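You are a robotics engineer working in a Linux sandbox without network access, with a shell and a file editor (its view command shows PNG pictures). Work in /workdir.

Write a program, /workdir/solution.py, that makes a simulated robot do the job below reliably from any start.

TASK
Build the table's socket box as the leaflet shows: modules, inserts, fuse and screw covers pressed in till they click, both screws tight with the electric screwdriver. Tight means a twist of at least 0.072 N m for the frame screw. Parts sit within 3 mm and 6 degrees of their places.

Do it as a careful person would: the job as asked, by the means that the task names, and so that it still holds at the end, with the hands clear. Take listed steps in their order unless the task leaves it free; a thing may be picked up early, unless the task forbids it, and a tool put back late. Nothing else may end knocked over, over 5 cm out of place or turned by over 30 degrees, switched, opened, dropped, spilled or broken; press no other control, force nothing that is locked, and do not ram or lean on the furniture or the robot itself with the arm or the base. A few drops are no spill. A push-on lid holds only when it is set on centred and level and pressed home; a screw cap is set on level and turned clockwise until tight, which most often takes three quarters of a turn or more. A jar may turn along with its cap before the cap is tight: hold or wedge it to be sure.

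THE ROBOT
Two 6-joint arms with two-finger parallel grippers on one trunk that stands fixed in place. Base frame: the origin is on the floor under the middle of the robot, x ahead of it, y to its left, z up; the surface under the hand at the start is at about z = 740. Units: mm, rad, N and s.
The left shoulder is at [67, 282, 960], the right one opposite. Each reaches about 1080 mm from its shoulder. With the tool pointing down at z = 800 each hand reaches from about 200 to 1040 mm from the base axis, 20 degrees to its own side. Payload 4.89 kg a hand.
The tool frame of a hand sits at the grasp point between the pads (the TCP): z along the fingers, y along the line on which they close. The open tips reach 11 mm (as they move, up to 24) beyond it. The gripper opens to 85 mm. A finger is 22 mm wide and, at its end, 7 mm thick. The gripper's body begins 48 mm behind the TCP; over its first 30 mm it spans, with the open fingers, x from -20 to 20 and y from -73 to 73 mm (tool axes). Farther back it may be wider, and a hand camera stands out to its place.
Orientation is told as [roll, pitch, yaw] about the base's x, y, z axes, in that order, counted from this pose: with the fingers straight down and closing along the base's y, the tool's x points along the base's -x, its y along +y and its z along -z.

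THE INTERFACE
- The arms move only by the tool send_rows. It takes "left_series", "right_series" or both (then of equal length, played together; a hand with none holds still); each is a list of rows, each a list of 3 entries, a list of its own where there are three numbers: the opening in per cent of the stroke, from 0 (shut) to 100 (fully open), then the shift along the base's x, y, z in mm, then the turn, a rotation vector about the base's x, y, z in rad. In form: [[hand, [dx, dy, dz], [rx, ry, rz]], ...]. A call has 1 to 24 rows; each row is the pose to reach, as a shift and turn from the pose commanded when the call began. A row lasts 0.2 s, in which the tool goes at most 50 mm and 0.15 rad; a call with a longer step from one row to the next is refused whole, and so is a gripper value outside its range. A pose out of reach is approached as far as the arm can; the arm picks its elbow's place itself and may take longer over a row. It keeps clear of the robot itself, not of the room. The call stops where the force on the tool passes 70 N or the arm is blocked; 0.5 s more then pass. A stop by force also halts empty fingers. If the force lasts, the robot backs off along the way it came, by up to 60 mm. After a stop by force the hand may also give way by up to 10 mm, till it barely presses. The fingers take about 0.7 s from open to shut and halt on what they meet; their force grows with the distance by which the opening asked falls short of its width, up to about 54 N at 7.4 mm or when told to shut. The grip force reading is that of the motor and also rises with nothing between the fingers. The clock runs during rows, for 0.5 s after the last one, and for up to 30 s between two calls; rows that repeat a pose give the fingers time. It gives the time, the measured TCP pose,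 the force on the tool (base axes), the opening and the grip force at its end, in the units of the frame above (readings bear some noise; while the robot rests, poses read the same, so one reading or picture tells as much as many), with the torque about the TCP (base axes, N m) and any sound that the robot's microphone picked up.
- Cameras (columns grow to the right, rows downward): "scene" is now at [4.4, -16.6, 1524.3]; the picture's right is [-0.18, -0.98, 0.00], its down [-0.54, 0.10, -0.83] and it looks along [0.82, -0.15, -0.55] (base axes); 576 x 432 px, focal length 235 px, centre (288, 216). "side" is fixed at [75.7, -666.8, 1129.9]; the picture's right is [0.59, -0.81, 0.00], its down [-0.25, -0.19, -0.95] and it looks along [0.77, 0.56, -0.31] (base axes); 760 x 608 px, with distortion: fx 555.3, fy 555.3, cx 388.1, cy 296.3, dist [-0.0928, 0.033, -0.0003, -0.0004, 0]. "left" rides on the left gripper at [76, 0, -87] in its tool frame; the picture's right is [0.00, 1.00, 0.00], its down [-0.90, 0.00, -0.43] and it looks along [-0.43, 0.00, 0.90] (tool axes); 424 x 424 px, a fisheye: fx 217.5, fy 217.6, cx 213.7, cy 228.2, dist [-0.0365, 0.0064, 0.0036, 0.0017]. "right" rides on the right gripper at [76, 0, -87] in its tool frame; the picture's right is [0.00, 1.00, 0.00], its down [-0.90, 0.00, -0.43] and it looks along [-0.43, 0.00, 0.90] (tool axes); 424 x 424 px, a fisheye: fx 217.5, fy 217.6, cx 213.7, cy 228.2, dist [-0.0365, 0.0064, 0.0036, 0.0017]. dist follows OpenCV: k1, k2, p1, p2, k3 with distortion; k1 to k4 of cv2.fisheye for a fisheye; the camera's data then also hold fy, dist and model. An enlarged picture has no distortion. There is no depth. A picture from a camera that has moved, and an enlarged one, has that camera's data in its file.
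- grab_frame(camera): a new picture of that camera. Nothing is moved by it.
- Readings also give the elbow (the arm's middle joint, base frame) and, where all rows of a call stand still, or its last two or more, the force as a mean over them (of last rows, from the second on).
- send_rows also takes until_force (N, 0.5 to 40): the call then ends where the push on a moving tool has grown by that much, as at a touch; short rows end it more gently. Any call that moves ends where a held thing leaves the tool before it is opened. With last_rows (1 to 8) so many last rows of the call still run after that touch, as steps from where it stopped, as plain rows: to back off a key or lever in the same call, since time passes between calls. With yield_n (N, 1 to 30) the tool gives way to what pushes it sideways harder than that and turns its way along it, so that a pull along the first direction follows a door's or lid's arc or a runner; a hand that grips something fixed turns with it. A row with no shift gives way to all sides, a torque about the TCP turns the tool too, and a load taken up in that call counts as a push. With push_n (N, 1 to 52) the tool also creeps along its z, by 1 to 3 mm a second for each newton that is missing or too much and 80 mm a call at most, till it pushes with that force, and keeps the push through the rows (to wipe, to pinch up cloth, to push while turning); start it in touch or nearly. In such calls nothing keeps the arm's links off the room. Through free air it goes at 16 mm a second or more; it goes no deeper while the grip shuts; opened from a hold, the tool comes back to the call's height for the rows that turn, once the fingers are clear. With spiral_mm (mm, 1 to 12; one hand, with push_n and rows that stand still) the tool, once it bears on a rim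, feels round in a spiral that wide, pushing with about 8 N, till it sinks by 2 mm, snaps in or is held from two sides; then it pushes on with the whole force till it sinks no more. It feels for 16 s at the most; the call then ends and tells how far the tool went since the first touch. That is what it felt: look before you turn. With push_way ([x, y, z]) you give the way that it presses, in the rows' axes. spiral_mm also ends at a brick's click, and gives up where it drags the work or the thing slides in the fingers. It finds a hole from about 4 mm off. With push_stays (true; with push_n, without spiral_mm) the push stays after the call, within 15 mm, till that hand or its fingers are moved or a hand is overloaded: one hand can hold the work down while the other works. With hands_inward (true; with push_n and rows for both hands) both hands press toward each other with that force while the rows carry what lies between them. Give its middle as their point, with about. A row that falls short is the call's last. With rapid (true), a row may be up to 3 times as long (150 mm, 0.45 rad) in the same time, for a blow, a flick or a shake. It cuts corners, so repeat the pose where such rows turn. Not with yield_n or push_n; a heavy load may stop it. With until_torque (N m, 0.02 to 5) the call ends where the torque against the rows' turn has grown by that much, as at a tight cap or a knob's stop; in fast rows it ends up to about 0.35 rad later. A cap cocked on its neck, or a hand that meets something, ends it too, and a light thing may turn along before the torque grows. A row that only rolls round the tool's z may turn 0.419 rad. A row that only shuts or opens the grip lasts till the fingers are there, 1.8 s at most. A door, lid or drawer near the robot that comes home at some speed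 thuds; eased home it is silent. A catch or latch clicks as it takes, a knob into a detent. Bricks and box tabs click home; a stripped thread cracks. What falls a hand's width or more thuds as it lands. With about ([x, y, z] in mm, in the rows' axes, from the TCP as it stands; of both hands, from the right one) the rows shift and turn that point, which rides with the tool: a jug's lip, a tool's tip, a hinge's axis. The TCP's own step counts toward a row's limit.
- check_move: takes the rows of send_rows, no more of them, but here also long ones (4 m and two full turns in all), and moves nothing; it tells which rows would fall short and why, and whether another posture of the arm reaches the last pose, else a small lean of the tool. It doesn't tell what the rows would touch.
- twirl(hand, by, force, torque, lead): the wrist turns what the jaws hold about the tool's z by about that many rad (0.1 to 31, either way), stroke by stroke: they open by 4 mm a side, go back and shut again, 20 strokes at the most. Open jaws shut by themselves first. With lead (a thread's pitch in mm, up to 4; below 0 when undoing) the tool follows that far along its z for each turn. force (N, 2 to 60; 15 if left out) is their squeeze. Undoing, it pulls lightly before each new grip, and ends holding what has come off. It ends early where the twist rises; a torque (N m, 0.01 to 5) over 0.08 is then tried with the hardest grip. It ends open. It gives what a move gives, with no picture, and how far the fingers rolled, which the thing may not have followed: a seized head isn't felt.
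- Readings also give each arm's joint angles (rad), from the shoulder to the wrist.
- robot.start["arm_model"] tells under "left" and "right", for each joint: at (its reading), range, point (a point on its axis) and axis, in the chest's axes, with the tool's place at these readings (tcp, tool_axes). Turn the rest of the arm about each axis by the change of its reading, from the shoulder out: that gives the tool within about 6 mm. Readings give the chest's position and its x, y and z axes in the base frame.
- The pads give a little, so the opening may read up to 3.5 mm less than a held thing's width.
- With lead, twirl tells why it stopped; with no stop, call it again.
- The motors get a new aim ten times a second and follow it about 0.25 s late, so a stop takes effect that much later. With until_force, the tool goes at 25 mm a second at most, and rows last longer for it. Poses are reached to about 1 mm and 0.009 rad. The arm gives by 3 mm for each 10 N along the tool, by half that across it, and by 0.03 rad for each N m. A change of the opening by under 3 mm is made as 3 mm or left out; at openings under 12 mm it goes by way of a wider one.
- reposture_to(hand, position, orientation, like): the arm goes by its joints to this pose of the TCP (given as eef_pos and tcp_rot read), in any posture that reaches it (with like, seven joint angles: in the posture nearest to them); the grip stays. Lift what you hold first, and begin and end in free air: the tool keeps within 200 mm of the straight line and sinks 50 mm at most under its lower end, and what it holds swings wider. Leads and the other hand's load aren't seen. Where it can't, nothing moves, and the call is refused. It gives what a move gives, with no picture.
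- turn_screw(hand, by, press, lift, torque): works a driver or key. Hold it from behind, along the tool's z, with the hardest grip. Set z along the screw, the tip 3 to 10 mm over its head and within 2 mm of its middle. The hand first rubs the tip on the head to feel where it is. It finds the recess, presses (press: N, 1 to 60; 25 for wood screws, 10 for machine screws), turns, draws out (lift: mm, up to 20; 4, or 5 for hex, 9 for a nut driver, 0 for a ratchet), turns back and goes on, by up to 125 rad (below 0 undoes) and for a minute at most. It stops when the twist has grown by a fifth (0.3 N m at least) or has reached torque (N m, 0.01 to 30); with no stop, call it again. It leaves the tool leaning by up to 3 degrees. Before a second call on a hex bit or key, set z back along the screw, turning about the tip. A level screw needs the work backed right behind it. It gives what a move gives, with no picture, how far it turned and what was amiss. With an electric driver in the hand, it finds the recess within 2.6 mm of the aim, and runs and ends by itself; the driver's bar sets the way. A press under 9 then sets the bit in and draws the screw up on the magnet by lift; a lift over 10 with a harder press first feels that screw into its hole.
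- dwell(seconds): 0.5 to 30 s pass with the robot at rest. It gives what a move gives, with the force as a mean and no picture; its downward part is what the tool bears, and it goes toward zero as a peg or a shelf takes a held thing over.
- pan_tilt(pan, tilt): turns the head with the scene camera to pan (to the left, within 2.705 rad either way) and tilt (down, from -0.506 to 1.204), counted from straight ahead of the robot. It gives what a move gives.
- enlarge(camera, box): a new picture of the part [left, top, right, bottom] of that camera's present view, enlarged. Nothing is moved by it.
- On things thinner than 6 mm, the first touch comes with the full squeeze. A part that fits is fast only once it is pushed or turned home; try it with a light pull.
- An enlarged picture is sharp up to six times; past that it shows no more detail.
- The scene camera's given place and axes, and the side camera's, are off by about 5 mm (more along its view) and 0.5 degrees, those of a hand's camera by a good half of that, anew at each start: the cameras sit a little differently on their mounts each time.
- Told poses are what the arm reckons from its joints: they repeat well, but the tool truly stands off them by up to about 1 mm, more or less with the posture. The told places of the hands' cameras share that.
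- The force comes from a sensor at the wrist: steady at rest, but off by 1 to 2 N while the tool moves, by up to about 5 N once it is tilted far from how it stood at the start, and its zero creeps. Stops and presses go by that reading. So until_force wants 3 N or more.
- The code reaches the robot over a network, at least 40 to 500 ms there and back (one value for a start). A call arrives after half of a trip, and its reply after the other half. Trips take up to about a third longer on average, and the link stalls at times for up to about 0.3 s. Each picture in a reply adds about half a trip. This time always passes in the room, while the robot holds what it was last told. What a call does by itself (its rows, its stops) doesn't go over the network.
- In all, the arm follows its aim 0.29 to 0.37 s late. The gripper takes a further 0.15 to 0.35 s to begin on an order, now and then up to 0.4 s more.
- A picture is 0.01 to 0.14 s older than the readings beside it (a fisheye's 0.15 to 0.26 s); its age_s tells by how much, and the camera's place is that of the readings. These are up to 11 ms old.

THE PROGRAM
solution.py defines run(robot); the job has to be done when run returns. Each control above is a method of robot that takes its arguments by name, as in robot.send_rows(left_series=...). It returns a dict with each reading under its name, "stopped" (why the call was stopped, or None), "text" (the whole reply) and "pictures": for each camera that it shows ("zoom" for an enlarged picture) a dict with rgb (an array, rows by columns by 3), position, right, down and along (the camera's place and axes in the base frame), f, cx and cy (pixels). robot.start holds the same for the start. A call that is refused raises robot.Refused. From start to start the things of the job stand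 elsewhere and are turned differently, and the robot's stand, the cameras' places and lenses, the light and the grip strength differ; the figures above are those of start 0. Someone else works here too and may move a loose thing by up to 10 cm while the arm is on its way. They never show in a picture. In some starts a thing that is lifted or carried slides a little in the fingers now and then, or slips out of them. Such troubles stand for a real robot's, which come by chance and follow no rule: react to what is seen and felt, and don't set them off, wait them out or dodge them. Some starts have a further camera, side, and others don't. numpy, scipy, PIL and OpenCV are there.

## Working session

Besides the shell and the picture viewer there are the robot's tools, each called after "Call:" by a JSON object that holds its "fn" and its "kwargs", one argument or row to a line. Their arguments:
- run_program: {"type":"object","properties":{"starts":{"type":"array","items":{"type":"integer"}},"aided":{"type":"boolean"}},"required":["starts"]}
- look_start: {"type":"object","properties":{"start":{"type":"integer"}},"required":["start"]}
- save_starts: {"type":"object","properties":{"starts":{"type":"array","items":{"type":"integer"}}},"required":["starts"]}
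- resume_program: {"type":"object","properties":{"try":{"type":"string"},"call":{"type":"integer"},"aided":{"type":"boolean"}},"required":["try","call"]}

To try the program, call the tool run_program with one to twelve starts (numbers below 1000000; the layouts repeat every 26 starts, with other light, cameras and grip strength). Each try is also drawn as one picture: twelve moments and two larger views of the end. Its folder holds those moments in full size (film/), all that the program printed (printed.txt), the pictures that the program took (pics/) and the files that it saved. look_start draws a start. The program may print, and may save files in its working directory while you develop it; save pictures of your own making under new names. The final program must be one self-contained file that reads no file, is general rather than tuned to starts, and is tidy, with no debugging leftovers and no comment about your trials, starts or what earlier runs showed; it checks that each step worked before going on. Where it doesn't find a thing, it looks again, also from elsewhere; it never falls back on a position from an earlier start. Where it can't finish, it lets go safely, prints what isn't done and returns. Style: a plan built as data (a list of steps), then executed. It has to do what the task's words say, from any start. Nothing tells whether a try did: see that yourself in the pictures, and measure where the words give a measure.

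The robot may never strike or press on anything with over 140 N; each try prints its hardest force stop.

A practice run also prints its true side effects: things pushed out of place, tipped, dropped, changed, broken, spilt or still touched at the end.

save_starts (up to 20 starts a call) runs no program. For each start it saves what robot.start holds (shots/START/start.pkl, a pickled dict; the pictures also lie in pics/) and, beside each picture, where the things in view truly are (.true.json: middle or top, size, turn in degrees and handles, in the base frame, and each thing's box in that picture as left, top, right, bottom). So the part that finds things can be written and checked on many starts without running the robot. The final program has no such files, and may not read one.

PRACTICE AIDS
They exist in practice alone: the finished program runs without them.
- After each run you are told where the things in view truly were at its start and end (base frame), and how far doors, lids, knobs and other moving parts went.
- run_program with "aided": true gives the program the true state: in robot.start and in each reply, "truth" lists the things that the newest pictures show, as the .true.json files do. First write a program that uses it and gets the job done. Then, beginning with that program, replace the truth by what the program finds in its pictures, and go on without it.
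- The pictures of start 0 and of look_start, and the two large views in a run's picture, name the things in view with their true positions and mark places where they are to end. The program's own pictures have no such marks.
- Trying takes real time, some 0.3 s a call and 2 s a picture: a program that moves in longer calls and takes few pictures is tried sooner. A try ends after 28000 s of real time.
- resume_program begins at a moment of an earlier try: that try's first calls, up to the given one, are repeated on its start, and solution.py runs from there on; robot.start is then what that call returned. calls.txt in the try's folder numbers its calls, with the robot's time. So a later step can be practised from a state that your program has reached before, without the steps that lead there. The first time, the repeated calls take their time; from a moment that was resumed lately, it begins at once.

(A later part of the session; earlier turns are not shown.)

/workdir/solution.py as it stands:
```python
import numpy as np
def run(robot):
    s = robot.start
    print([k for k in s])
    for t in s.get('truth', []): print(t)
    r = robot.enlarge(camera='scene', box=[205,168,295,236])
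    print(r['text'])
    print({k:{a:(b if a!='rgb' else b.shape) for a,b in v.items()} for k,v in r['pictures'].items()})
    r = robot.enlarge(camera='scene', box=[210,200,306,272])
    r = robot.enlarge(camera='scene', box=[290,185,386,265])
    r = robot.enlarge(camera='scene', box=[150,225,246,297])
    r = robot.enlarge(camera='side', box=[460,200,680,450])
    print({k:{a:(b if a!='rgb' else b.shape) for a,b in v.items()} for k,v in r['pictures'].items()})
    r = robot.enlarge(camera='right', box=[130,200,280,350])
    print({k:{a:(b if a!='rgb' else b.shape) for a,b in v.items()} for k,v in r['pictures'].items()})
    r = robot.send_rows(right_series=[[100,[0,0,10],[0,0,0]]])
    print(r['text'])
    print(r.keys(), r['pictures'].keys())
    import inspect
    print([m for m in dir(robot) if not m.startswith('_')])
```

View /workdir/runs/003_start0/film.png

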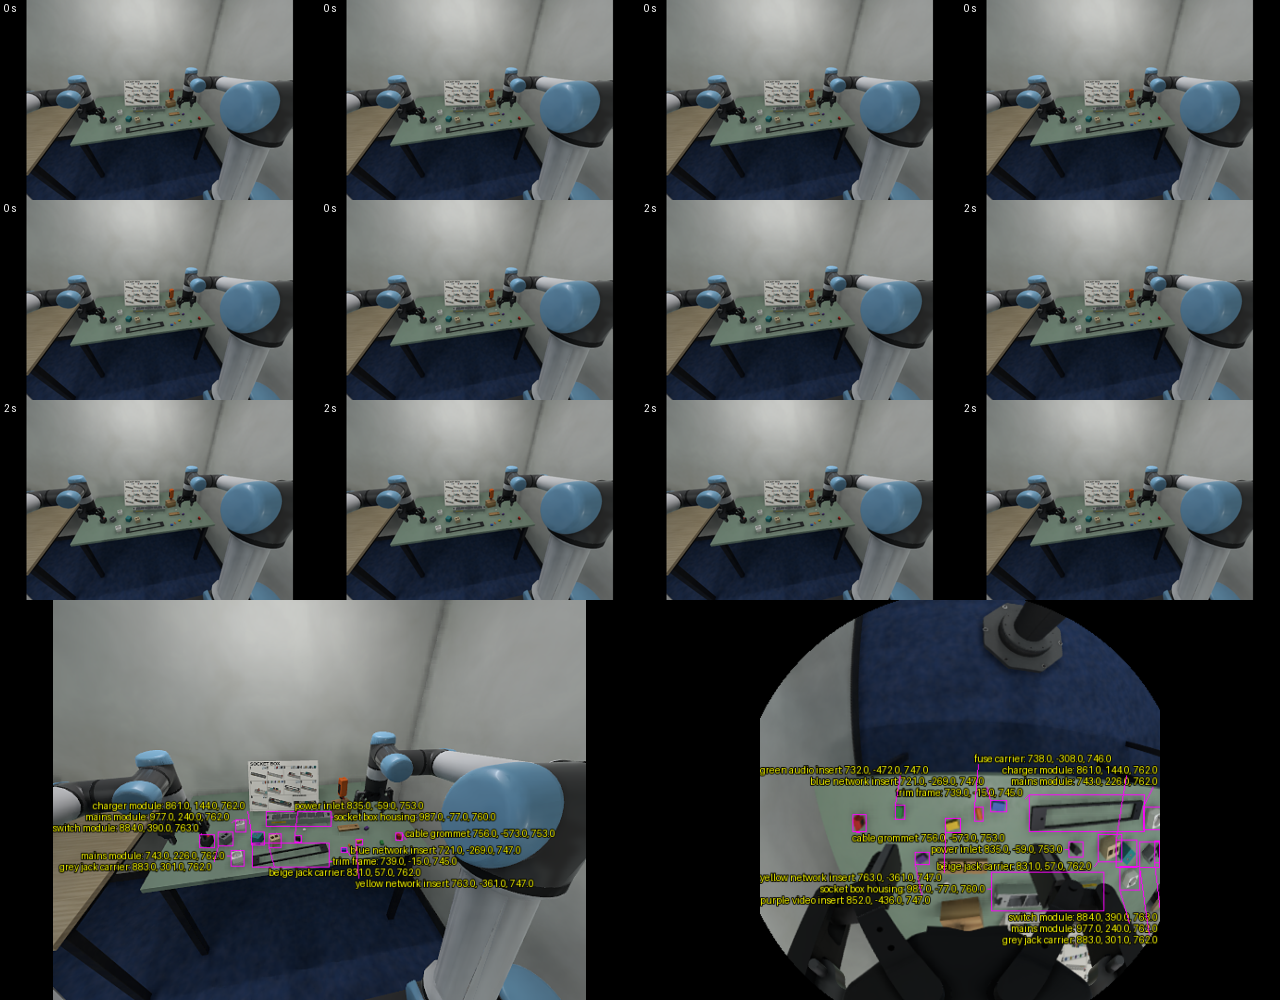

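View /workdir/runs/003_start0/pics/001_zoom.png

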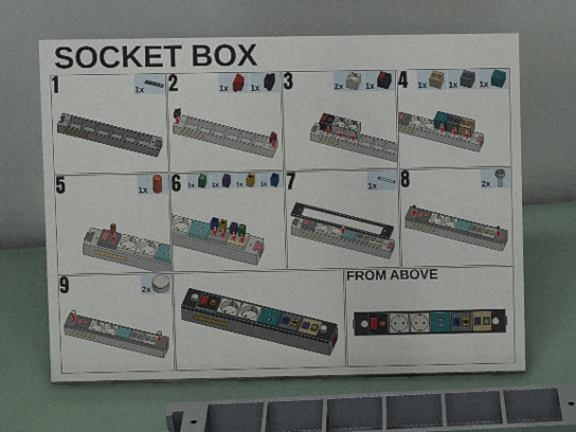

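View /workdir/runs/003_start0/pics/002_zoom.png

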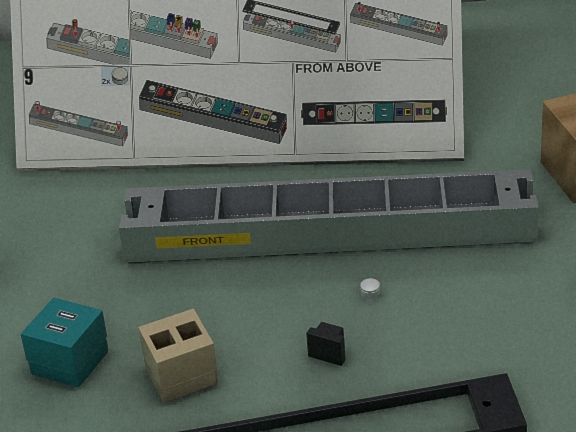

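View /workdir/runs/003_start0/pics/005_zoom.png

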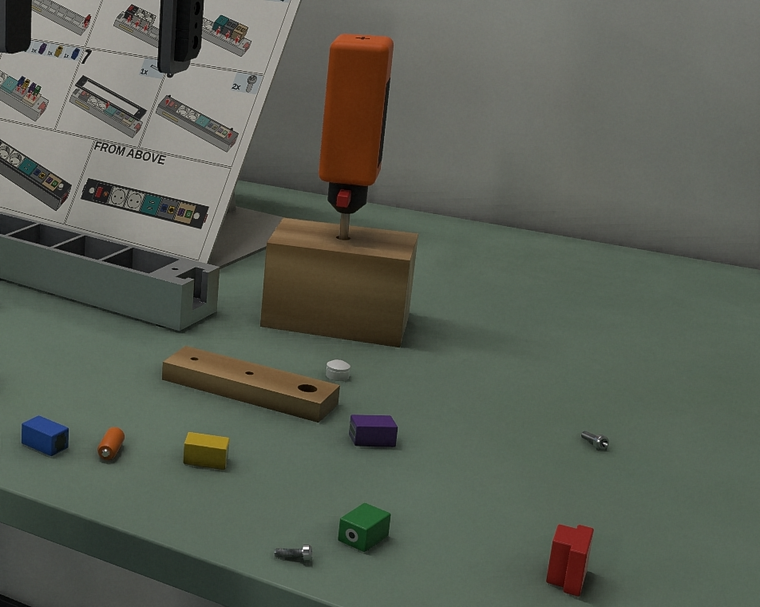

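View /workdir/runs/003_start0/pics/006_zoom.png

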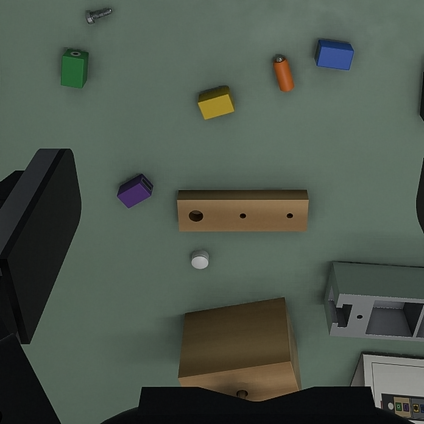

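```bash
mkdir -p /workdir/dev; cd /workdir; cat > dev/base0.py <<'EOF'
import numpy as np, cv2, math
from scipy.spatial.transform import Rotation as Rot
R0 = np.diag([-1.0, 1.0, -1.0])
def rv(v): return Rot.from_rotvec(np.asarray(v, float)).as_matrix()
def rz(a): return rv([0,0,a])
def ry(a): return rv([0,a,0])
def rx(a): return rv([a,0,0])
class Bot:
    def __init__(s, robot):
        s.r = robot; s.last = robot.start; s.grip = {'left':100,'right':100}
    def note(s, rep):
        if 'left_eef_pos' in rep: s.last = rep
        return rep
    def pos(s,h): return np.array(s.last[h+'_eef_pos'],float)
    def rot(s,h): return Rot.from_euler('xyz', s.last[h+'_tcp_rot']).as_matrix() @ R0
    def move(s,h,p,R=None,grip=None,step=45,**kw):
        if grip is not None: s.grip[h]=grip
        if R is None: R=s.rot(h)
        while True:
            d=np.asarray(p,float)-s.pos(h); w=Rot.from_matrix(R@s.rot(h).T).as_rotvec()
            n=max(1,math.ceil(np.linalg.norm(d)/step),math.ceil(np.linalg.norm(w)/0.14))
            m=min(n,23)
            rows=[[s.grip[h],(d*(i+1)/n).tolist(),(w*(i+1)/n).tolist()] for i in range(m)]
            rows.append(rows[-1])
            rep=s.note(s.r.send_rows(**{h+'_series':rows},**kw))
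            if rep['stopped'] or m==n: return rep
def project(cam,P):
    P=np.atleast_2d(np.asarray(P,float))-cam['position']
    x,y,z=P@cam['right'],P@cam['down'],P@cam['along']
    fy=cam.get('fy',cam['f'])
    if cam.get('model')=='fisheye':
        r=np.hypot(x,y)+1e-9; t=np.arctan2(r,z); k=cam['dist']
        td=t*(1+k[0]*t**2+k[1]*t**4+k[2]*t**6+k[3]*t**8)
        return np.stack([cam['f']*td*x/r+cam['cx'],fy*td*y/r+cam['cy']],1)
    return np.stack([cam['f']*x/z+cam['cx'],fy*y/z+cam['cy']],1)
CAMP=np.array([76,0,-87.]); CAMA=np.array([-0.43,0,0.9028])
def zoom_at(b,h,P,half):
    R=b.rot(h); cam=dict(b.r.start['pictures'][h]); cam['position']=b.pos(h)+R@CAMP
    cam['right']=R@np.array([0,1,0.]); cam['down']=R@np.array([-0.9028,0,-0.43]); cam['along']=R@CAMA
    u,v=project(cam,P)[0]
    rep=b.r.enlarge(camera=h,box=[int(u-half),int(v-half),int(u+half),int(v+half)])
    return rep['pictures']['zoom']
EOF
cat > dev/e1.py <<'EOF'
def run(robot):
    b=Bot(robot)
    b.move('right',[600,-450,1020])
    # leaflet
    R=ry(-0.55)@R0
    r=b.move('left',[930,-70,1060],R); print(r['text'])
    robot.grab_frame(camera='left')
    sc=robot.start['pictures']['scene']
    # leaflet corners approx
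    for z in (900,850,790):
        for y in (30,-50,-130,-210):
            x=1075+(z-740)*0.4
            zoom_at(b,'left',[x,y,z],36)
EOF
cat dev/base0.py dev/e1.py > solution.py
python3 - <<'EOF'
import json,numpy as np
c=json.load(open('/workdir/runs/003_start0/pics/001_zoom.json'))
def ray(c,u,v): 
    d=np.array(c['along'])+np.array(c['right'])*(u-c['cx'])/c['f']+np.array(c['down'])*(v-c['cy'])/c['f']; return np.array(c['position']),d
for u,v in [(52,381),(525,371)]:
    p,d=ray(c,u,v); print(p+d*(740-p[2])/d[2])
s=json.load(open('/workdir/runs/003_start0/pics/005_zoom.json'))
for u,v in [(40,41),(518,35)]:
    p,d=ray(c,u,v); print([ (p+d*(z-p[2])/d[2]).round() for z in (900,930,960,990)])
EOF
```

```text
[1130.27417092  207.58081395  740.        ]
[1069.77363368 -207.30898982  740.        ]
[array([1517.,  223.,  900.]), array([1444.,  212.,  930.]), array([1372.,  200.,  960.]), array([1299.,  189.,  990.])]
[array([1443., -267.,  900.]), array([1374., -255.,  930.]), array([1305., -243.,  960.]), array([1236., -231.,  990.])]
```

```bash
cd /workdir; cat > dev/e1.py <<'EOF'
def run(robot):
    b=Bot(robot)
    b.move('right',[600,-450,1020])
    R=ry(-1.2)@R0
    r=b.move('left',[930,30,1080],R); print(r['text'])
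    robot.grab_frame(camera='left')
    A=np.array([1130,208,740.]);B=np.array([1070,-207,740.]);n=np.array([0.99,-0.144,0])
    up=n*0.42+np.array([0,0,0.906])
    for v in (0.75,0.45,0.16):
        for u in (0.14,0.38,0.62,0.86):
            zoom_at(b,'left',A+(B-A)*u+up*297*v,38)
EOF
cat dev/base0.py dev/e1.py > solution.py
```

```text
(no output)
```

Call:
{"fn": "run_program", "kwargs": {
  "starts": [0],
  "aided": true
}}

```text
start 0: the program ran to its end; ended at 8 s after 15 calls; force stops 0; side effects: none; picture: runs/004_start0/film.png
truly, at the start (base frame, mm): socket box housing middle [987.0, -77.0, 760.0], turned -95.0 degrees; power inlet middle [835.0, -59.0, 753.0], turned -32.0 degrees; cable grommet middle [756.0, -573.0, 753.0], turned 95.0 degrees; trim frame middle [739.0, -15.0, 745.0], turned 94.0 degrees; switch module middle [884.0, 390.0, 763.0], turned 163.0 degrees; mains module middle [977.0, 240.0, 762.0], turned -78.0 degrees; mains module middle [743.0, 226.0, 762.0], turned 15.0 degrees; charger module middle [861.0, 144.0, 762.0], turned -120.0 degrees; grey jack carrier middle [883.0, 301.0, 762.0], turned 140.0 degrees; beige jack carrier middle [831.0, 57.0, 762.0], turned -72.0 degrees; blue network insert middle [721.0, -269.0, 747.0], turned 81.0 degrees; yellow network insert middle [763.0, -361.0, 747.0], turned 108.0 degrees; purple video insert middle [852.0, -436.0, 747.0], turned -57.0 degrees; green audio insert middle [732.0, -472.0, 747.0], turned -11.0 degrees; fuse carrier middle [738.0, -308.0, 746.0], turned -164.0 degrees; frame screw middle [933.0, -551.0, 743.0], turned 106.0 degrees
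truly, at the end (base frame, mm): socket box housing middle [987.0, -77.0, 760.0], turned -95.0 degrees; power inlet middle [835.0, -59.0, 753.0], turned -32.0 degrees; cable grommet middle [756.0, -573.0, 753.0], turned 95.0 degrees; trim frame middle [739.0, -15.0, 745.0], turned 94.0 degrees; switch module middle [884.0, 390.0, 763.0], turned 163.0 degrees; mains module middle [977.0, 240.0, 762.0], turned -78.0 degrees; mains module middle [743.0, 226.0, 762.0], turned 15.0 degrees; charger module middle [861.0, 144.0, 762.0], turned -120.0 degrees; grey jack carrier middle [883.0, 301.0, 762.0], turned 140.0 degrees; beige jack carrier middle [831.0, 57.0, 762.0], turned -72.0 degrees; blue network insert middle [721.0, -269.0, 747.0], turned 81.0 degrees; yellow network insert middle [763.0, -361.0, 747.0], turned 108.0 degrees; purple video insert middle [852.0, -436.0, 747.0], turned -57.0 degrees; green audio insert middle [732.0, -472.0, 747.0], turned -11.0 degrees; fuse carrier middle [738.0, -308.0, 746.0], turned -164.0 degrees; frame screw middle [933.0, -551.0, 743.0], turned 106.0 degrees
clock: 4.5
left_eef_pos: [929.7, 30.5, 1079.1]
left_tcp_rot: [0.005, -1.199, -0.007]
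left_wrist_force: [-0.3, -0.7, 2.4]
left_wrist_torque: [0.06, 0.32, 0.07]
left_grip_width: 85.1
left_finger_force: 0.1
left_joint angles: [0.365, 0.918, 0.0, 1.028, 3.122, 1.909, 0.136]
left_elbow: [373.2, 293.1, 1218.0]
right_eef_pos: [600.0, -449.9, 1019.9]
right_tcp_rot: [0.0, 0.0, 0.0]
right_wrist_force: [0.1, 0.5, -1.0]
right_wrist_torque: [-0.06, 0.02, 0.0]
right_grip_width: 85.1
right_finger_force: 0.0
right_joint angles: [-0.305, 0.12, 0.0, 1.763, 1.881, 1.571, -0.305]
right_elbow: [111.0, -429.0, 1381.9]
left joints allow a turn about the tool's z of: [3.142, -2.793]
chest position: [0.0, -0.0, 960.0]
chest axes: [[1.0, -0.0002, 0.0], [0.0002, 1.0, -0.0001], [0.0, 0.0001, 1.0]]
head pan, tilt: [-0.182, 0.583]
```

```bash
cd /workdir; cat > dev/mont.py <<'EOF'
import sys,cv2,numpy as np
# usage: mont.py out cols [--rot] [--size N] files...
a=sys.argv[1:]; out=a.pop(0); cols=int(a.pop(0)); rot=False; size=None
while a[0].startswith('--'):
    o=a.pop(0)
    if o=='--rot': rot=True
    if o=='--size': size=int(a.pop(0))
ims=[]
for f in a:
    im=cv2.imread(f)
    if rot: im=im[::-1,::-1].copy()
    if size: im=cv2.resize(im,(size,int(size*im.shape[0]/im.shape[1])),interpolation=cv2.INTER_AREA if size<im.shape[1] else cv2.INTER_CUBIC)
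    cv2.putText(im,'/'.join(f.split('/')[-3::2])[:-4],(3,12),0,0.4,(0,255,255),1)
    ims.append(im)
H=max(i.shape[0] for i in ims);W=max(i.shape[1] for i in ims)
rows=(len(ims)+cols-1)//cols
M=np.zeros((rows*H,cols*W,3),np.uint8)
for k,im in enumerate(ims): M[k//cols*H:k//cols*H+im.shape[0],k%cols*W:k%cols*W+im.shape[1]]=im
cv2.imwrite(out,M)
EOF
ls runs/004_start0/pics/*.png; python3 dev/mont.py pics/m.png 4 --rot runs/004_start0/pics/*zoom.png
```

```text
runs/004_start0/pics/000_left.png
runs/004_start0/pics/000_right.png
runs/004_start0/pics/000_scene.png
runs/004_start0/pics/000_side.png
runs/004_start0/pics/003_left.png
runs/004_start0/pics/004_zoom.png
runs/004_start0/pics/005_zoom.png
runs/004_start0/pics/007_zoom.png
runs/004_start0/pics/008_zoom.png
runs/004_start0/pics/009_zoom.png
runs/004_start0/pics/010_zoom.png
runs/004_start0/pics/011_zoom.png
runs/004_start0/pics/012_zoom.png
runs/004_start0/pics/013_zoom.png
runs/004_start0/pics/014_zoom.png
runs/004_start0/pics/015_zoom.png
runs/004_start0/pics/016_zoom.png
```

View /workdir/pics/m.png

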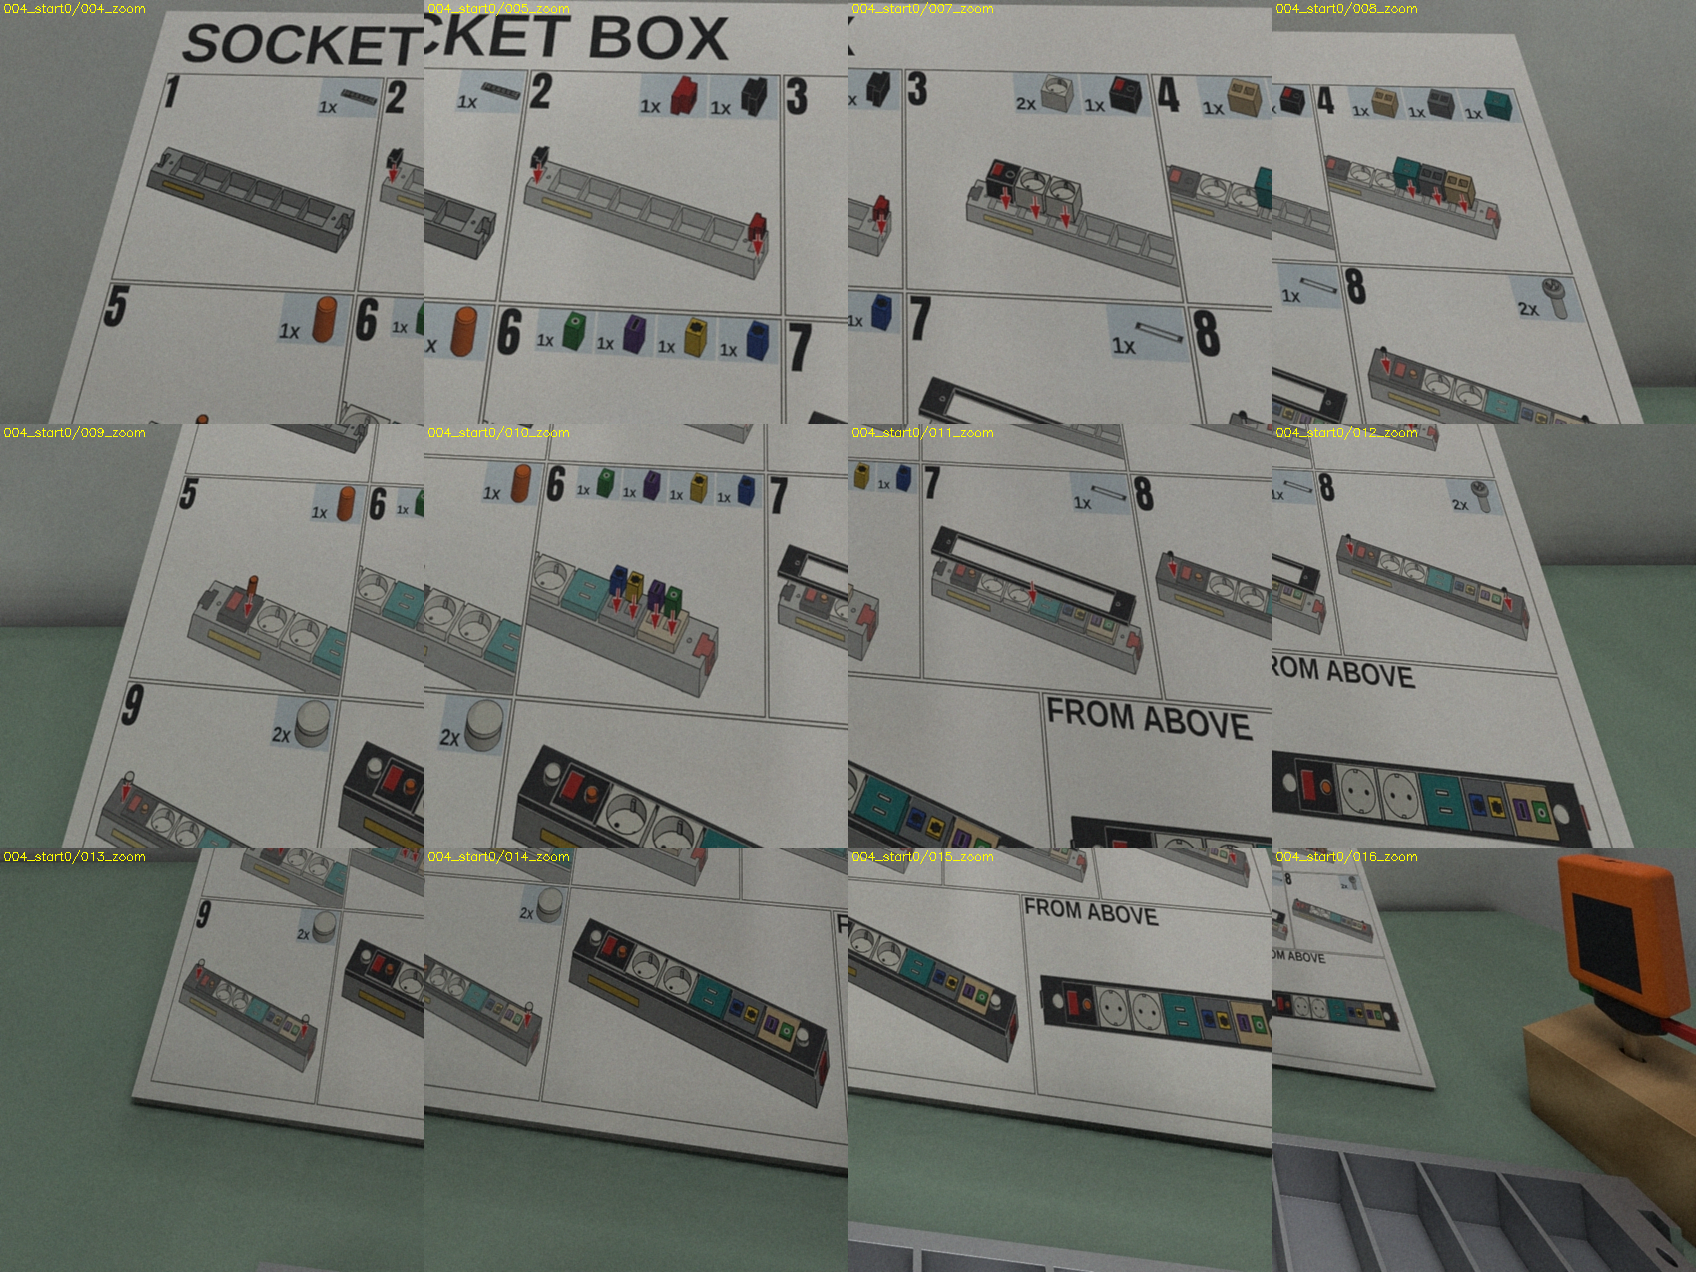

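```bash
cd /workdir; cat > dev/lay.py <<'EOF'
import pickle,json,glob,numpy as np
for s in range(20):
    T={}
    for f in glob.glob(f'shots/{s}/pics/*.true.json'):
        for t in json.load(open(f))['things']:
            T[(t['name'],tuple(t['centre']))]=t
    d=pickle.load(open(f'shots/{s}/start.pkl','rb'))
    print('start',s,list(d['pictures']),d['left_eef_pos'],d['right_eef_pos'],d['chest position'],d['head pan, tilt'], d['chest axes'][0])
    print('   ',' | '.join(f"{t['name'].split()[0]} {t['centre'][0]:.0f},{t['centre'][1]:.0f},{t['foot_top_z'][0]:.0f} y{t['yaw']:.0f}"+(f" t{t['tilt']}" if t['tilt'] else '') for t in T.values()))
EOF
python3 dev/lay.py; python3 dev/mont.py pics/m.png 4 --size 480 $(for s in 2 3 4 5 6 7 8 9 10 11 12 13; do echo shots/$s/pics/000_scene.png; done)
```

```text
start 0 ['scene', 'right', 'left', 'side'] [603.4, 314.1, 1021.7] [640.8, -339.6, 1019.9] [0.0, -0.0, 960.0] [-0.182, 0.583] [1.0, 0.0, 0.0]
    socket 987,-77,740 y-95 | power 835,-59,740 y-32 | cable 756,-573,740 y95 | trim 739,-15,740 y94 | switch 884,390,740 y163 | mains 977,240,740 y-78 | mains 743,226,740 y15 | charger 861,144,740 y-120 | grey 883,301,740 y140 | beige 831,57,740 y-72 | blue 721,-269,740 y81 t90 | yellow 763,-361,740 y108 t90 | purple 852,-436,740 y-57 t90 | green 732,-472,740 y-11 t90 | fuse 738,-308,740 y-164 t90 | frame 933,-551,736 y106 t81
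start 1 ['scene', 'right', 'left', 'side'] [544.4, 429.7, 1043.2] [598.7, -140.3, 1007.3] [-0.1, -0.0, 960.1] [0.017, 0.616] [1.0, 0.0, 0.0]
    socket 838,114,740 y-73 | power 759,-202,740 y50 | cable 769,-131,740 y24 | trim 709,85,740 y-90 | switch 763,510,740 y108 | mains 659,315,740 y109 | mains 671,445,740 y-25 | charger 996,367,740 y-53 | grey 862,379,740 y-30 | beige 767,409,740 y137 | blue 973,6,740 y124 t90 | yellow 749,-269,740 y-126 t90 | purple 723,-143,740 y-74 t90 | green 647,62,740 y107 t90 | fuse 806,-379,740 y56 t90 | frame 849,-93,737 y-140 t80
start 2 ['scene', 'right', 'left', 'side'] [660.3, 314.1, 1051.8] [677.1, -335.6, 1025.8] [-0.0, -0.0, 960.0] [-0.042, 0.644] [1.0, 0.0, 0.0]
    socket 809,-59,740 y-87 | power 946,-172,740 y34 | cable 816,-545,740 y95 | trim 710,-100,740 y-90 | switch 726,185,740 y-118 | mains 962,56,740 y-17 | mains 793,338,740 y81 | charger 1004,316,740 y-125 | grey 800,234,740 y92 | beige 952,-23,740 y-5 | blue 658,-595,740 y-86 t90 | yellow 652,-146,740 y46 t90 | purple 653,-259,740 y77 t90 | green 707,-419,740 y54 t90 | fuse 805,-494,740 y-163 t90 | frame 645,-45,737 y137 t80
start 3 ['scene', 'right', 'left', 'side'] [653.8, 373.2, 1043.2] [666.9, -310.1, 1051.4] [-0.2, 0.1, 960.1] [0.0, 0.942] [1.0, 0.0, 0.0]
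    socket 865,67,740 y86 | power 690,-316,740 y99 | cable 985,26,740 y126 | trim 715,81,740 y-88 | switch 811,404,740 y-111 | mains 670,369,740 y57 | mains 774,576,740 y11 | charger 826,322,740 y136 | grey 953,323,740 y33 | beige 1043,446,740 y-47 | blue 929,-354,740 y39 t90 | yellow 933,-297,740 y155 t90 | purple 732,-137,740 y151 t90 | green 787,-41,740 y177 t90 | fuse 652,-88,740 y-141 t90 | frame 957,-16,737 y-31 t80
start 4 ['scene', 'right', 'left', 'side'] [703.4, 297.7, 1014.2] [675.6, -293.1, 1052.6] [0.1, -0.1, 960.1] [-0.04, 0.759] [1.0, 0.0, 0.0]
    socket 831,-35,740 y-89 | power 713,-422,740 y106 | cable 1006,-28,740 y-12 | trim 702,71,740 y-82 | switch 950,147,740 y-178 | mains 775,350,740 y153 | mains 906,387,740 y-160 | charger 986,373,740 y-88 | grey 857,206,740 y28 | beige 969,241,740 y-8 | blue 734,-493,740 y10 t90 | yellow 664,-450,740 y174 t90 | purple 888,-422,740 y175 t90 | green 767,-425,740 y-169 t90 | fuse 652,-293,740 y151 t90 | frame 897,-124,737 y178 t80
start 5 ['scene', 'right', 'left', 'side'] [662.9, 206.5, 1035.3] [661.1, -323.6, 1060.5] [0.0, -0.0, 960.0] [-0.017, 0.756] [1.0, 0.0, 0.0]
    socket 811,-48,740 y-96 | power 736,-331,740 y111 | cable 926,-140,740 y-71 | trim 701,-32,740 y-88 | switch 910,160,740 y161 | mains 932,29,740 y122 | mains 808,285,740 y-163 | charger 749,421,740 y76 | grey 707,285,740 y101 | beige 982,314,740 y-47 | blue 888,-188,740 y123 t90 | yellow 707,-276,740 y-119 t90 | purple 659,-292,740 y28 t90 | green 774,-560,740 y161 t90 | fuse 757,-512,740 y-59 t90 | frame 691,-440,737 y167 t80
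start 6 ['scene', 'right', 'left', 'side'] [533.8, 257.5, 987.0] [636.1, -300.3, 1002.1] [0.0, 0.0, 960.0] [0.026, 0.775] [1.0, 0.0, 0.0]
    socket 796,59,740 y-94 | power 922,-59,740 y177 | cable 709,-197,740 y-30 | trim 710,50,740 y-90 | switch 854,348,740 y-163 | mains 669,453,740 y22 | mains 919,504,740 y-17 | charger 888,236,740 y167 | grey 756,309,740 y27 | beige 751,417,740 y-163 | blue 657,-360,740 y164 t90 | yellow 653,29,740 y171 t90 | purple 746,-362,740 y128 t90 | green 909,-5,740 y-148 t90 | fuse 729,-267,740 y6 t90 | frame 655,-110,737 y-58 t80
start 7 ['scene', 'right', 'left', 'side'] [590.0, 176.1, 989.4] [620.8, -305.8, 1047.9] [-0.1, -0.1, 960.0] [-0.108, 0.775] [1.0, 0.0, 0.0]
    socket 797,-79,740 y-88 | power 697,-376,740 y156 | cable 914,-336,740 y-57 | trim 684,-103,740 y95 | switch 905,184,740 y35 | mains 800,305,740 y14 | mains 923,326,740 y16 | charger 935,97,740 y-63 | grey 725,309,740 y-108 | beige 698,152,740 y-161 | blue 861,-565,740 y145 t90 | yellow 877,-414,740 y51 t90 | purple 718,-522,740 y17 t90 | green 918,-202,740 y69 t90 | fuse 769,-463,740 y77 t90 | frame 896,-139,737 y-15 t80
start 8 ['scene', 'right', 'left', 'side'] [694.9, 288.4, 1021.1] [647.0, -216.9, 1048.8] [0.1, -0.0, 960.0] [0.016, 0.777] [1.0, 0.0, 0.0]
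    socket 782,17,740 y78 | power 735,-316,740 y14 | cable 910,-397,740 y-100 | trim 655,40,740 y-85 | switch 852,258,740 y-145 | mains 693,500,740 y21 | mains 870,498,740 y80 | charger 799,396,740 y11 | grey 925,311,740 y-89 | beige 748,273,740 y-45 | blue 886,-103,740 y-162 t90 | yellow 760,-422,740 y97 t90 | purple 674,-425,740 y-173 t90 | green 769,-265,740 y12 t90 | fuse 977,-184,740 y-165 t90 | screw 758,-218,740 y-6
start 9 ['scene', 'right', 'left', 'side'] [549.8, 405.2, 1087.2] [552.1, -96.1, 1077.6] [0.2, 0.0, 959.8] [0.108, 0.78] [1.0, 0.0, 0.0]
    socket 830,100,740 y-90 | power 900,-25,740 y106 | cable 683,-248,740 y-3 | trim 710,100,740 y-90 | switch 766,374,740 y75 | mains 945,163,740 y178 | mains 1033,467,740 y101 | charger 931,34,740 y171 | grey 672,426,740 y96 | beige 665,342,740 y-14 | blue 691,-322,740 y-101 t90 | yellow 754,-224,740 y-178 t90 | purple 680,-127,740 y170 t90 | green 875,-320,740 y24 t90 | fuse 643,-174,740 y-149 t90 | frame 624,-226,736 y157 t81
start 10 ['scene', 'right', 'left', 'side'] [672.3, 256.9, 1041.1] [507.8, -237.5, 1047.3] [-0.0, 0.0, 960.0] [-0.07, 0.791] [1.0, 0.0, 0.0]
    socket 868,-61,740 y-107 | power 677,-366,740 y74 | cable 765,-387,740 y-14 | trim 710,-50,740 y-90 | switch 676,417,740 y154 | mains 797,247,740 y100 | mains 840,403,740 y-117 | charger 876,285,740 y56 | grey 678,284,740 y29 | beige 823,168,740 y-112 | blue 756,-457,740 y135 t90 | yellow 764,-91,740 y80 t90 | purple 688,-295,740 y-53 t90 | green 681,-463,740 y9 t90 | fuse 862,-438,740 y128 t90 | frame 722,-353,737 y41 t80
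start 11 ['scene', 'right', 'left', 'side'] [607.6, 361.5, 1033.6] [570.3, -216.2, 1068.8] [0.1, 0.1, 959.8] [0.058, 0.766] [1.0, 0.0, 0.0]
    socket 831,51,740 y-92 | power 995,-2,740 y-53 | cable 662,-221,740 y67 | trim 675,171,740 y89 | switch 965,292,740 y137 | mains 834,276,740 y95 | mains 998,188,740 y70 | charger 927,488,740 y-50 | grey 739,447,740 y-51 | beige 851,367,740 y-85 | blue 822,-369,740 y34 t90 | yellow 922,-121,740 y-80 t90 | purple 772,-269,740 y21 t90 | green 722,-71,740 y-39 t90 | fuse 744,-329,740 y-92 t90 | frame 627,-117,737 y-164 t80
start 12 ['scene', 'right', 'left', 'side'] [555.6, 318.7, 1069.1] [612.7, -224.0, 1040.9] [-0.0, -0.2, 960.0] [-0.007, 0.77] [1.0, 0.0, 0.0]
    socket 838,79,740 y-88 | power 647,-462,740 y-84 | cable 997,-358,740 y-169 | trim 696,136,740 y-92 | switch 742,421,740 y-146 | mains 819,404,740 y-94 | mains 952,439,740 y69 | charger 938,98,740 y-132 | grey 651,433,740 y149 | beige 898,322,740 y93 | blue 899,-320,740 y-1 t90 | yellow 735,-219,740 y-68 t90 | purple 753,-142,740 y173 t90 | green 734,-347,740 y-5 t90 | fuse 664,-327,740 y-91 t90 | frame 775,19,737 y-126 t80
start 13 ['scene', 'right', 'left', 'side'] [577.7, 373.6, 1036.6] [647.6, -239.2, 1055.4] [-0.1, -0.1, 959.8] [-0.049, 0.775] [1.0, 0.0, 0.0]
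    socket 836,3,740 y-92 | power 655,-305,740 y28 | cable 738,-291,740 y-125 | trim 673,-5,740 y-86 | switch 671,236,740 y-155 | mains 928,268,740 y-30 | mains 1036,366,740 y-56 | charger 867,349,740 y-109 | grey 756,373,740 y19 | beige 925,88,740 y-35 | blue 881,-321,740 y97 t90 | yellow 973,-351,740 y-51 t90 | purple 943,-180,740 y96 t90 | green 741,-232,740 y-52 t90 | fuse 956,-30,740 y4 t90 | frame 945,20,737 y123 t80
start 14 ['scene', 'right', 'left', 'side'] [538.1, 157.2, 1029.2] [687.4, -303.1, 1060.9] [-0.1, 0.0, 959.9] [0.08, 0.785] [1.0, 0.0, 0.0]
    socket 815,-22,740 y91 | power 648,-281,740 y-176 | cable 643,-394,740 y153 | trim 731,-16,740 y-89 | switch 939,121,740 y86 | mains 782,239,740 y102 | mains 878,367,740 y45 | charger 712,442,740 y-115 | grey 853,267,740 y21 | beige 765,366,740 y-110 | blue 901,-424,740 y54 t90 | yellow 879,52,740 y-144 t90 | purple 948,-77,740 y-130 t90 | green 880,-102,740 y-132 t90 | fuse 651,-158,740 y29 t90 | frame 642,-117,736 y-145 t81
start 15 ['scene', 'right', 'left', 'side'] [476.5, 384.4, 1048.2] [553.8, -87.9, 995.3] [-0.0, -0.0, 960.0] [0.093, 0.77] [1.0, 0.0, 0.0]
    socket 812,65,740 y91 | power 645,38,740 y109 | cable 728,-328,740 y150 | trim 731,39,740 y-91 | switch 946,483,740 y102 | mains 920,213,740 y-165 | mains 921,356,740 y6 | charger 842,387,740 y-12 | grey 731,455,740 y103 | beige 747,304,740 y5 | blue 685,-188,740 y44 t90 | yellow 931,2,740 y18 t90 | purple 902,-55,740 y54 t90 | green 732,-235,740 y158 t90 | fuse 877,-379,740 y-52 t90 | frame 867,-462,736 y-119 t81
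start 16 ['scene', 'right', 'left', 'side'] [540.4, 148.7, 1040.2] [560.6, -280.9, 1037.9] [0.1, 0.1, 960.0] [-0.164, 0.806] [1.0, 0.0, 0.0]
    socket 843,-102,740 y-86 | power 763,-486,740 y-158 | cable 942,-210,740 y34 | trim 716,-77,740 y-90 | switch 756,157,740 y3 | mains 945,123,740 y-150 | mains 1000,-73,740 y65 | charger 682,280,740 y-159 | grey 770,313,740 y-140 | beige 845,156,740 y-143 | blue 653,-171,740 y46 t90 | yellow 832,-562,740 y144 t90 | purple 700,-288,740 y148 t90 | green 767,-389,740 y-81 t90 | fuse 697,-532,740 y153 t90 | frame 696,-452,737 y159 t80
start 17 ['scene', 'right', 'left', 'side'] [623.1, 326.1, 1092.1] [587.0, -236.3, 1013.5] [-0.1, -0.1, 959.9] [0.147, 0.668] [1.0, 0.0, 0.0]
    socket 830,100,740 y-90 | power 697,-154,740 y-53 | cable 970,19,740 y56 | trim 712,193,740 y-104 | switch 787,443,740 y17 | mains 949,516,740 y-19 | mains 678,517,740 y-98 | charger 963,143,740 y-160 | grey 917,367,740 y-40 | beige 939,282,740 y-114 | blue 757,-318,740 y149 t90 | yellow 969,-296,740 y165 t90 | purple 716,-56,740 y-87 t90 | green 724,-270,740 y54 t90 | fuse 632,-259,740 y81 t90 | frame 998,58,736 y-46 t81
start 18 ['scene', 'right', 'left', 'side'] [623.6, 305.6, 1045.3] [596.4, -252.4, 988.7] [0.0, -0.1, 960.0] [0.091, 0.614] [1.0, 0.0, 0.0]
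    socket 831,27,740 y-89 | power 900,-47,740 y119 | cable 758,-413,740 y166 | trim 730,41,740 y-93 | switch 825,383,740 y78 | mains 802,293,740 y-61 | mains 689,515,740 y45 | charger 955,123,740 y-166 | grey 666,347,740 y-21 | beige 1002,507,740 y160 | blue 711,-301,740 y-34 t90 | yellow 815,-427,740 y174 t90 | purple 742,-182,740 y-107 t90 | green 645,-246,740 y-39 t90 | fuse 880,-307,740 y-120 t90 | screw 706,-254,740 y-10
start 19 ['scene', 'right', 'left', 'side'] [660.9, 327.9, 1083.9] [575.8, -221.9, 1070.6] [0.0, 0.0, 960.0] [-0.028, 0.778] [1.0, 0.0, 0.0]
    socket 796,80,740 y-90 | power 939,-51,740 y-70 | cable 885,0,740 y143 | trim 690,36,740 y-80 | switch 923,214,740 y64 | mains 807,350,740 y39 | mains 934,549,740 y-67 | charger 834,426,740 y88 | grey 727,389,740 y144 | beige 1018,379,740 y50 | blue 778,-468,740 y70 t90 | yellow 680,-376,740 y139 t90 | purple 775,-212,740 y115 t90 | green 704,-295,740 y130 t90 | fuse 705,-247,740 y79 t90 | frame 634,-236,737 y-145 t80
```

View /workdir/pics/m.png

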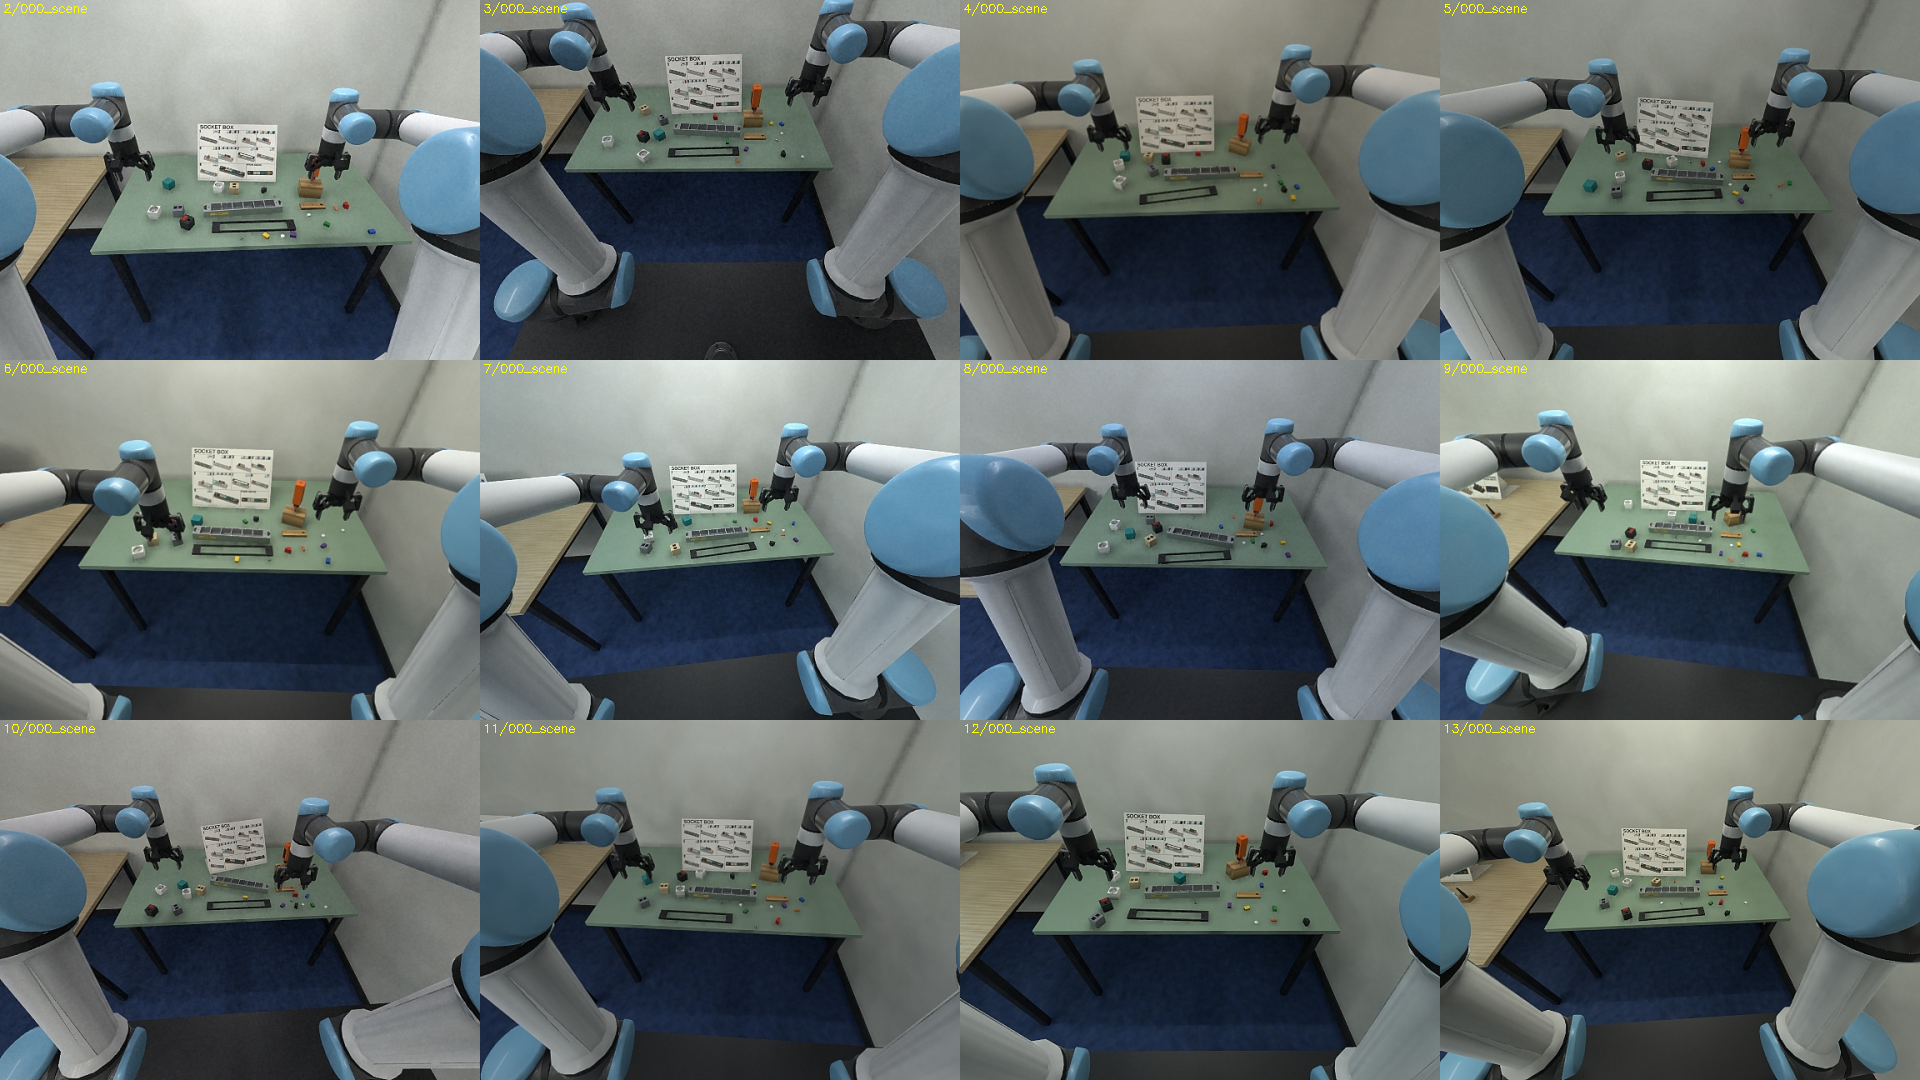

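```bash
cd /workdir; cat > dev/e2.py <<'EOF'
def look(b,h,P,yaw,pitch,dist,half):
    # camera axis through P
    R=rz(yaw)@ry(pitch)@R0
    a=R@np.array([-0.60,0,0.8])
    cam=np.array(P)-a*dist
    tcp=cam-R@CAMP
    p=b.pos(h)
    r=b.move(h,tcp,R)
    if r['stopped']: print(r['text'])
    return zoom_at(b,h,P,half)
def run(robot):
    b=Bot(robot)
    T={}
    for t in robot.start['truth']: T.setdefault(t['name'].split()[0],t)
    b.move('left',[600,450,1020])
    for n in ['cable','frame','green','purple','yellow','fuse','blue','power']:
        P=T[n]['centre']; print(n)
        look(b,'right',P,0,0.15,200,36)
        look(b,'right',P,0.0,0.62,200,36)
    H=np.array(T['socket']['centre'])+[0,0,20]; a=math.radians(T['socket']['yaw']); u=np.array([math.cos(a),math.sin(a),0])
    b.move('right',[850,-100,900],R0)
    for s in (160,100,-160):
        look(b,'right',H+u*s,0,0.0,180,45)
    b.move('right',[750,-100,900],R0)
    H=np.array(T['trim']['centre'])+[0,0,5]; a=math.radians(T['trim']['yaw']); u=np.array([math.cos(a),math.sin(a),0])
    for s in (160,-160):
        look(b,'right',H+u*s,0,0.0,180,45)
        look(b,'right',H+u*s,0,0.62,180,45)
    b.move('right',[600,-450,1020],R0)
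    for n in ['switch','grey','mains','charger','beige']:
        P=np.array(T[n]['centre'])+[0,0,10]; print(n)
        look(b,'left',P,0,0.0,220,45)
        look(b,'left',P,0.0,0.5,220,45)
EOF
cat dev/base0.py dev/e2.py > solution.py
```

```text
(no output)
```

Call:
{"fn": "run_program", "kwargs": {
  "starts": [0],
  "aided": true
}}

```text
start 0: the program crashed; ended at 40 s after 40 calls; force stops 0; side effects: none; picture: runs/005_start0/film.png
truly, at the start (base frame, mm): socket box housing middle [987.0, -77.0, 760.0], turned -95.0 degrees; power inlet middle [835.0, -59.0, 753.0], turned -32.0 degrees; cable grommet middle [756.0, -573.0, 753.0], turned 95.0 degrees; trim frame middle [739.0, -15.0, 745.0], turned 94.0 degrees; switch module middle [884.0, 390.0, 763.0], turned 163.0 degrees; mains module middle [977.0, 240.0, 762.0], turned -78.0 degrees; mains module middle [743.0, 226.0, 762.0], turned 15.0 degrees; charger module middle [861.0, 144.0, 762.0], turned -120.0 degrees; grey jack carrier middle [883.0, 301.0, 762.0], turned 140.0 degrees; beige jack carrier middle [831.0, 57.0, 762.0], turned -72.0 degrees; blue network insert middle [721.0, -269.0, 747.0], turned 81.0 degrees; yellow network insert middle [763.0, -361.0, 747.0], turned 108.0 degrees; purple video insert middle [852.0, -436.0, 747.0], turned -57.0 degrees; green audio insert middle [732.0, -472.0, 747.0], turned -11.0 degrees; fuse carrier middle [738.0, -308.0, 746.0], turned -164.0 degrees; frame screw middle [933.0, -551.0, 743.0], turned 106.0 degrees
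truly, at the end (base frame, mm): socket box housing middle [987.0, -77.0, 760.0], turned -95.0 degrees; power inlet middle [835.0, -59.0, 753.0], turned -32.0 degrees; cable grommet middle [756.0, -573.0, 753.0], turned 95.0 degrees; trim frame middle [739.0, -15.0, 745.0], turned 94.0 degrees; switch module middle [884.0, 390.0, 763.0], turned 163.0 degrees; mains module middle [977.0, 240.0, 762.0], turned -78.0 degrees; mains module middle [743.0, 226.0, 762.0], turned 15.0 degrees; charger module middle [861.0, 144.0, 762.0], turned -120.0 degrees; grey jack carrier middle [883.0, 301.0, 762.0], turned 140.0 degrees; beige jack carrier middle [831.0, 57.0, 762.0], turned -72.0 degrees; blue network insert middle [721.0, -269.0, 747.0], turned 81.0 degrees; yellow network insert middle [763.0, -361.0, 747.0], turned 108.0 degrees; purple video insert middle [852.0, -436.0, 747.0], turned -57.0 degrees; green audio insert middle [732.0, -472.0, 747.0], turned -11.0 degrees; fuse carrier middle [738.0, -308.0, 746.0], turned -164.0 degrees; frame screw middle [933.0, -551.0, 743.0], turned 106.0 degrees
cable
frame
green
purple
yellow
fuse
blue
power
Traceback (most recent call last):
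  File "solution.py", line 65, in run
    look(b,'right',H+u*s,0,0.0,180,45)
    ~~~~^^^^^^^^^^^^^^^^^^^^^^^^^^^^^^
  File "solution.py", line 52, in look
    return zoom_at(b,h,P,half)
  File "solution.py", line 41, in zoom_at
    rep=b.r.enlarge(camera=h,box=[int(u-half),int(v-half),int(u+half),int(v+half)])
Refused: 456 is not a number from 0 to 424
```

```bash
cd /workdir; python3 dev/mont.py pics/m.png 4 --rot $(ls runs/005_start0/pics/*zoom.png | head -16); ls runs/005_start0/pics/*zoom.png | wc -l
```

```text
18
```

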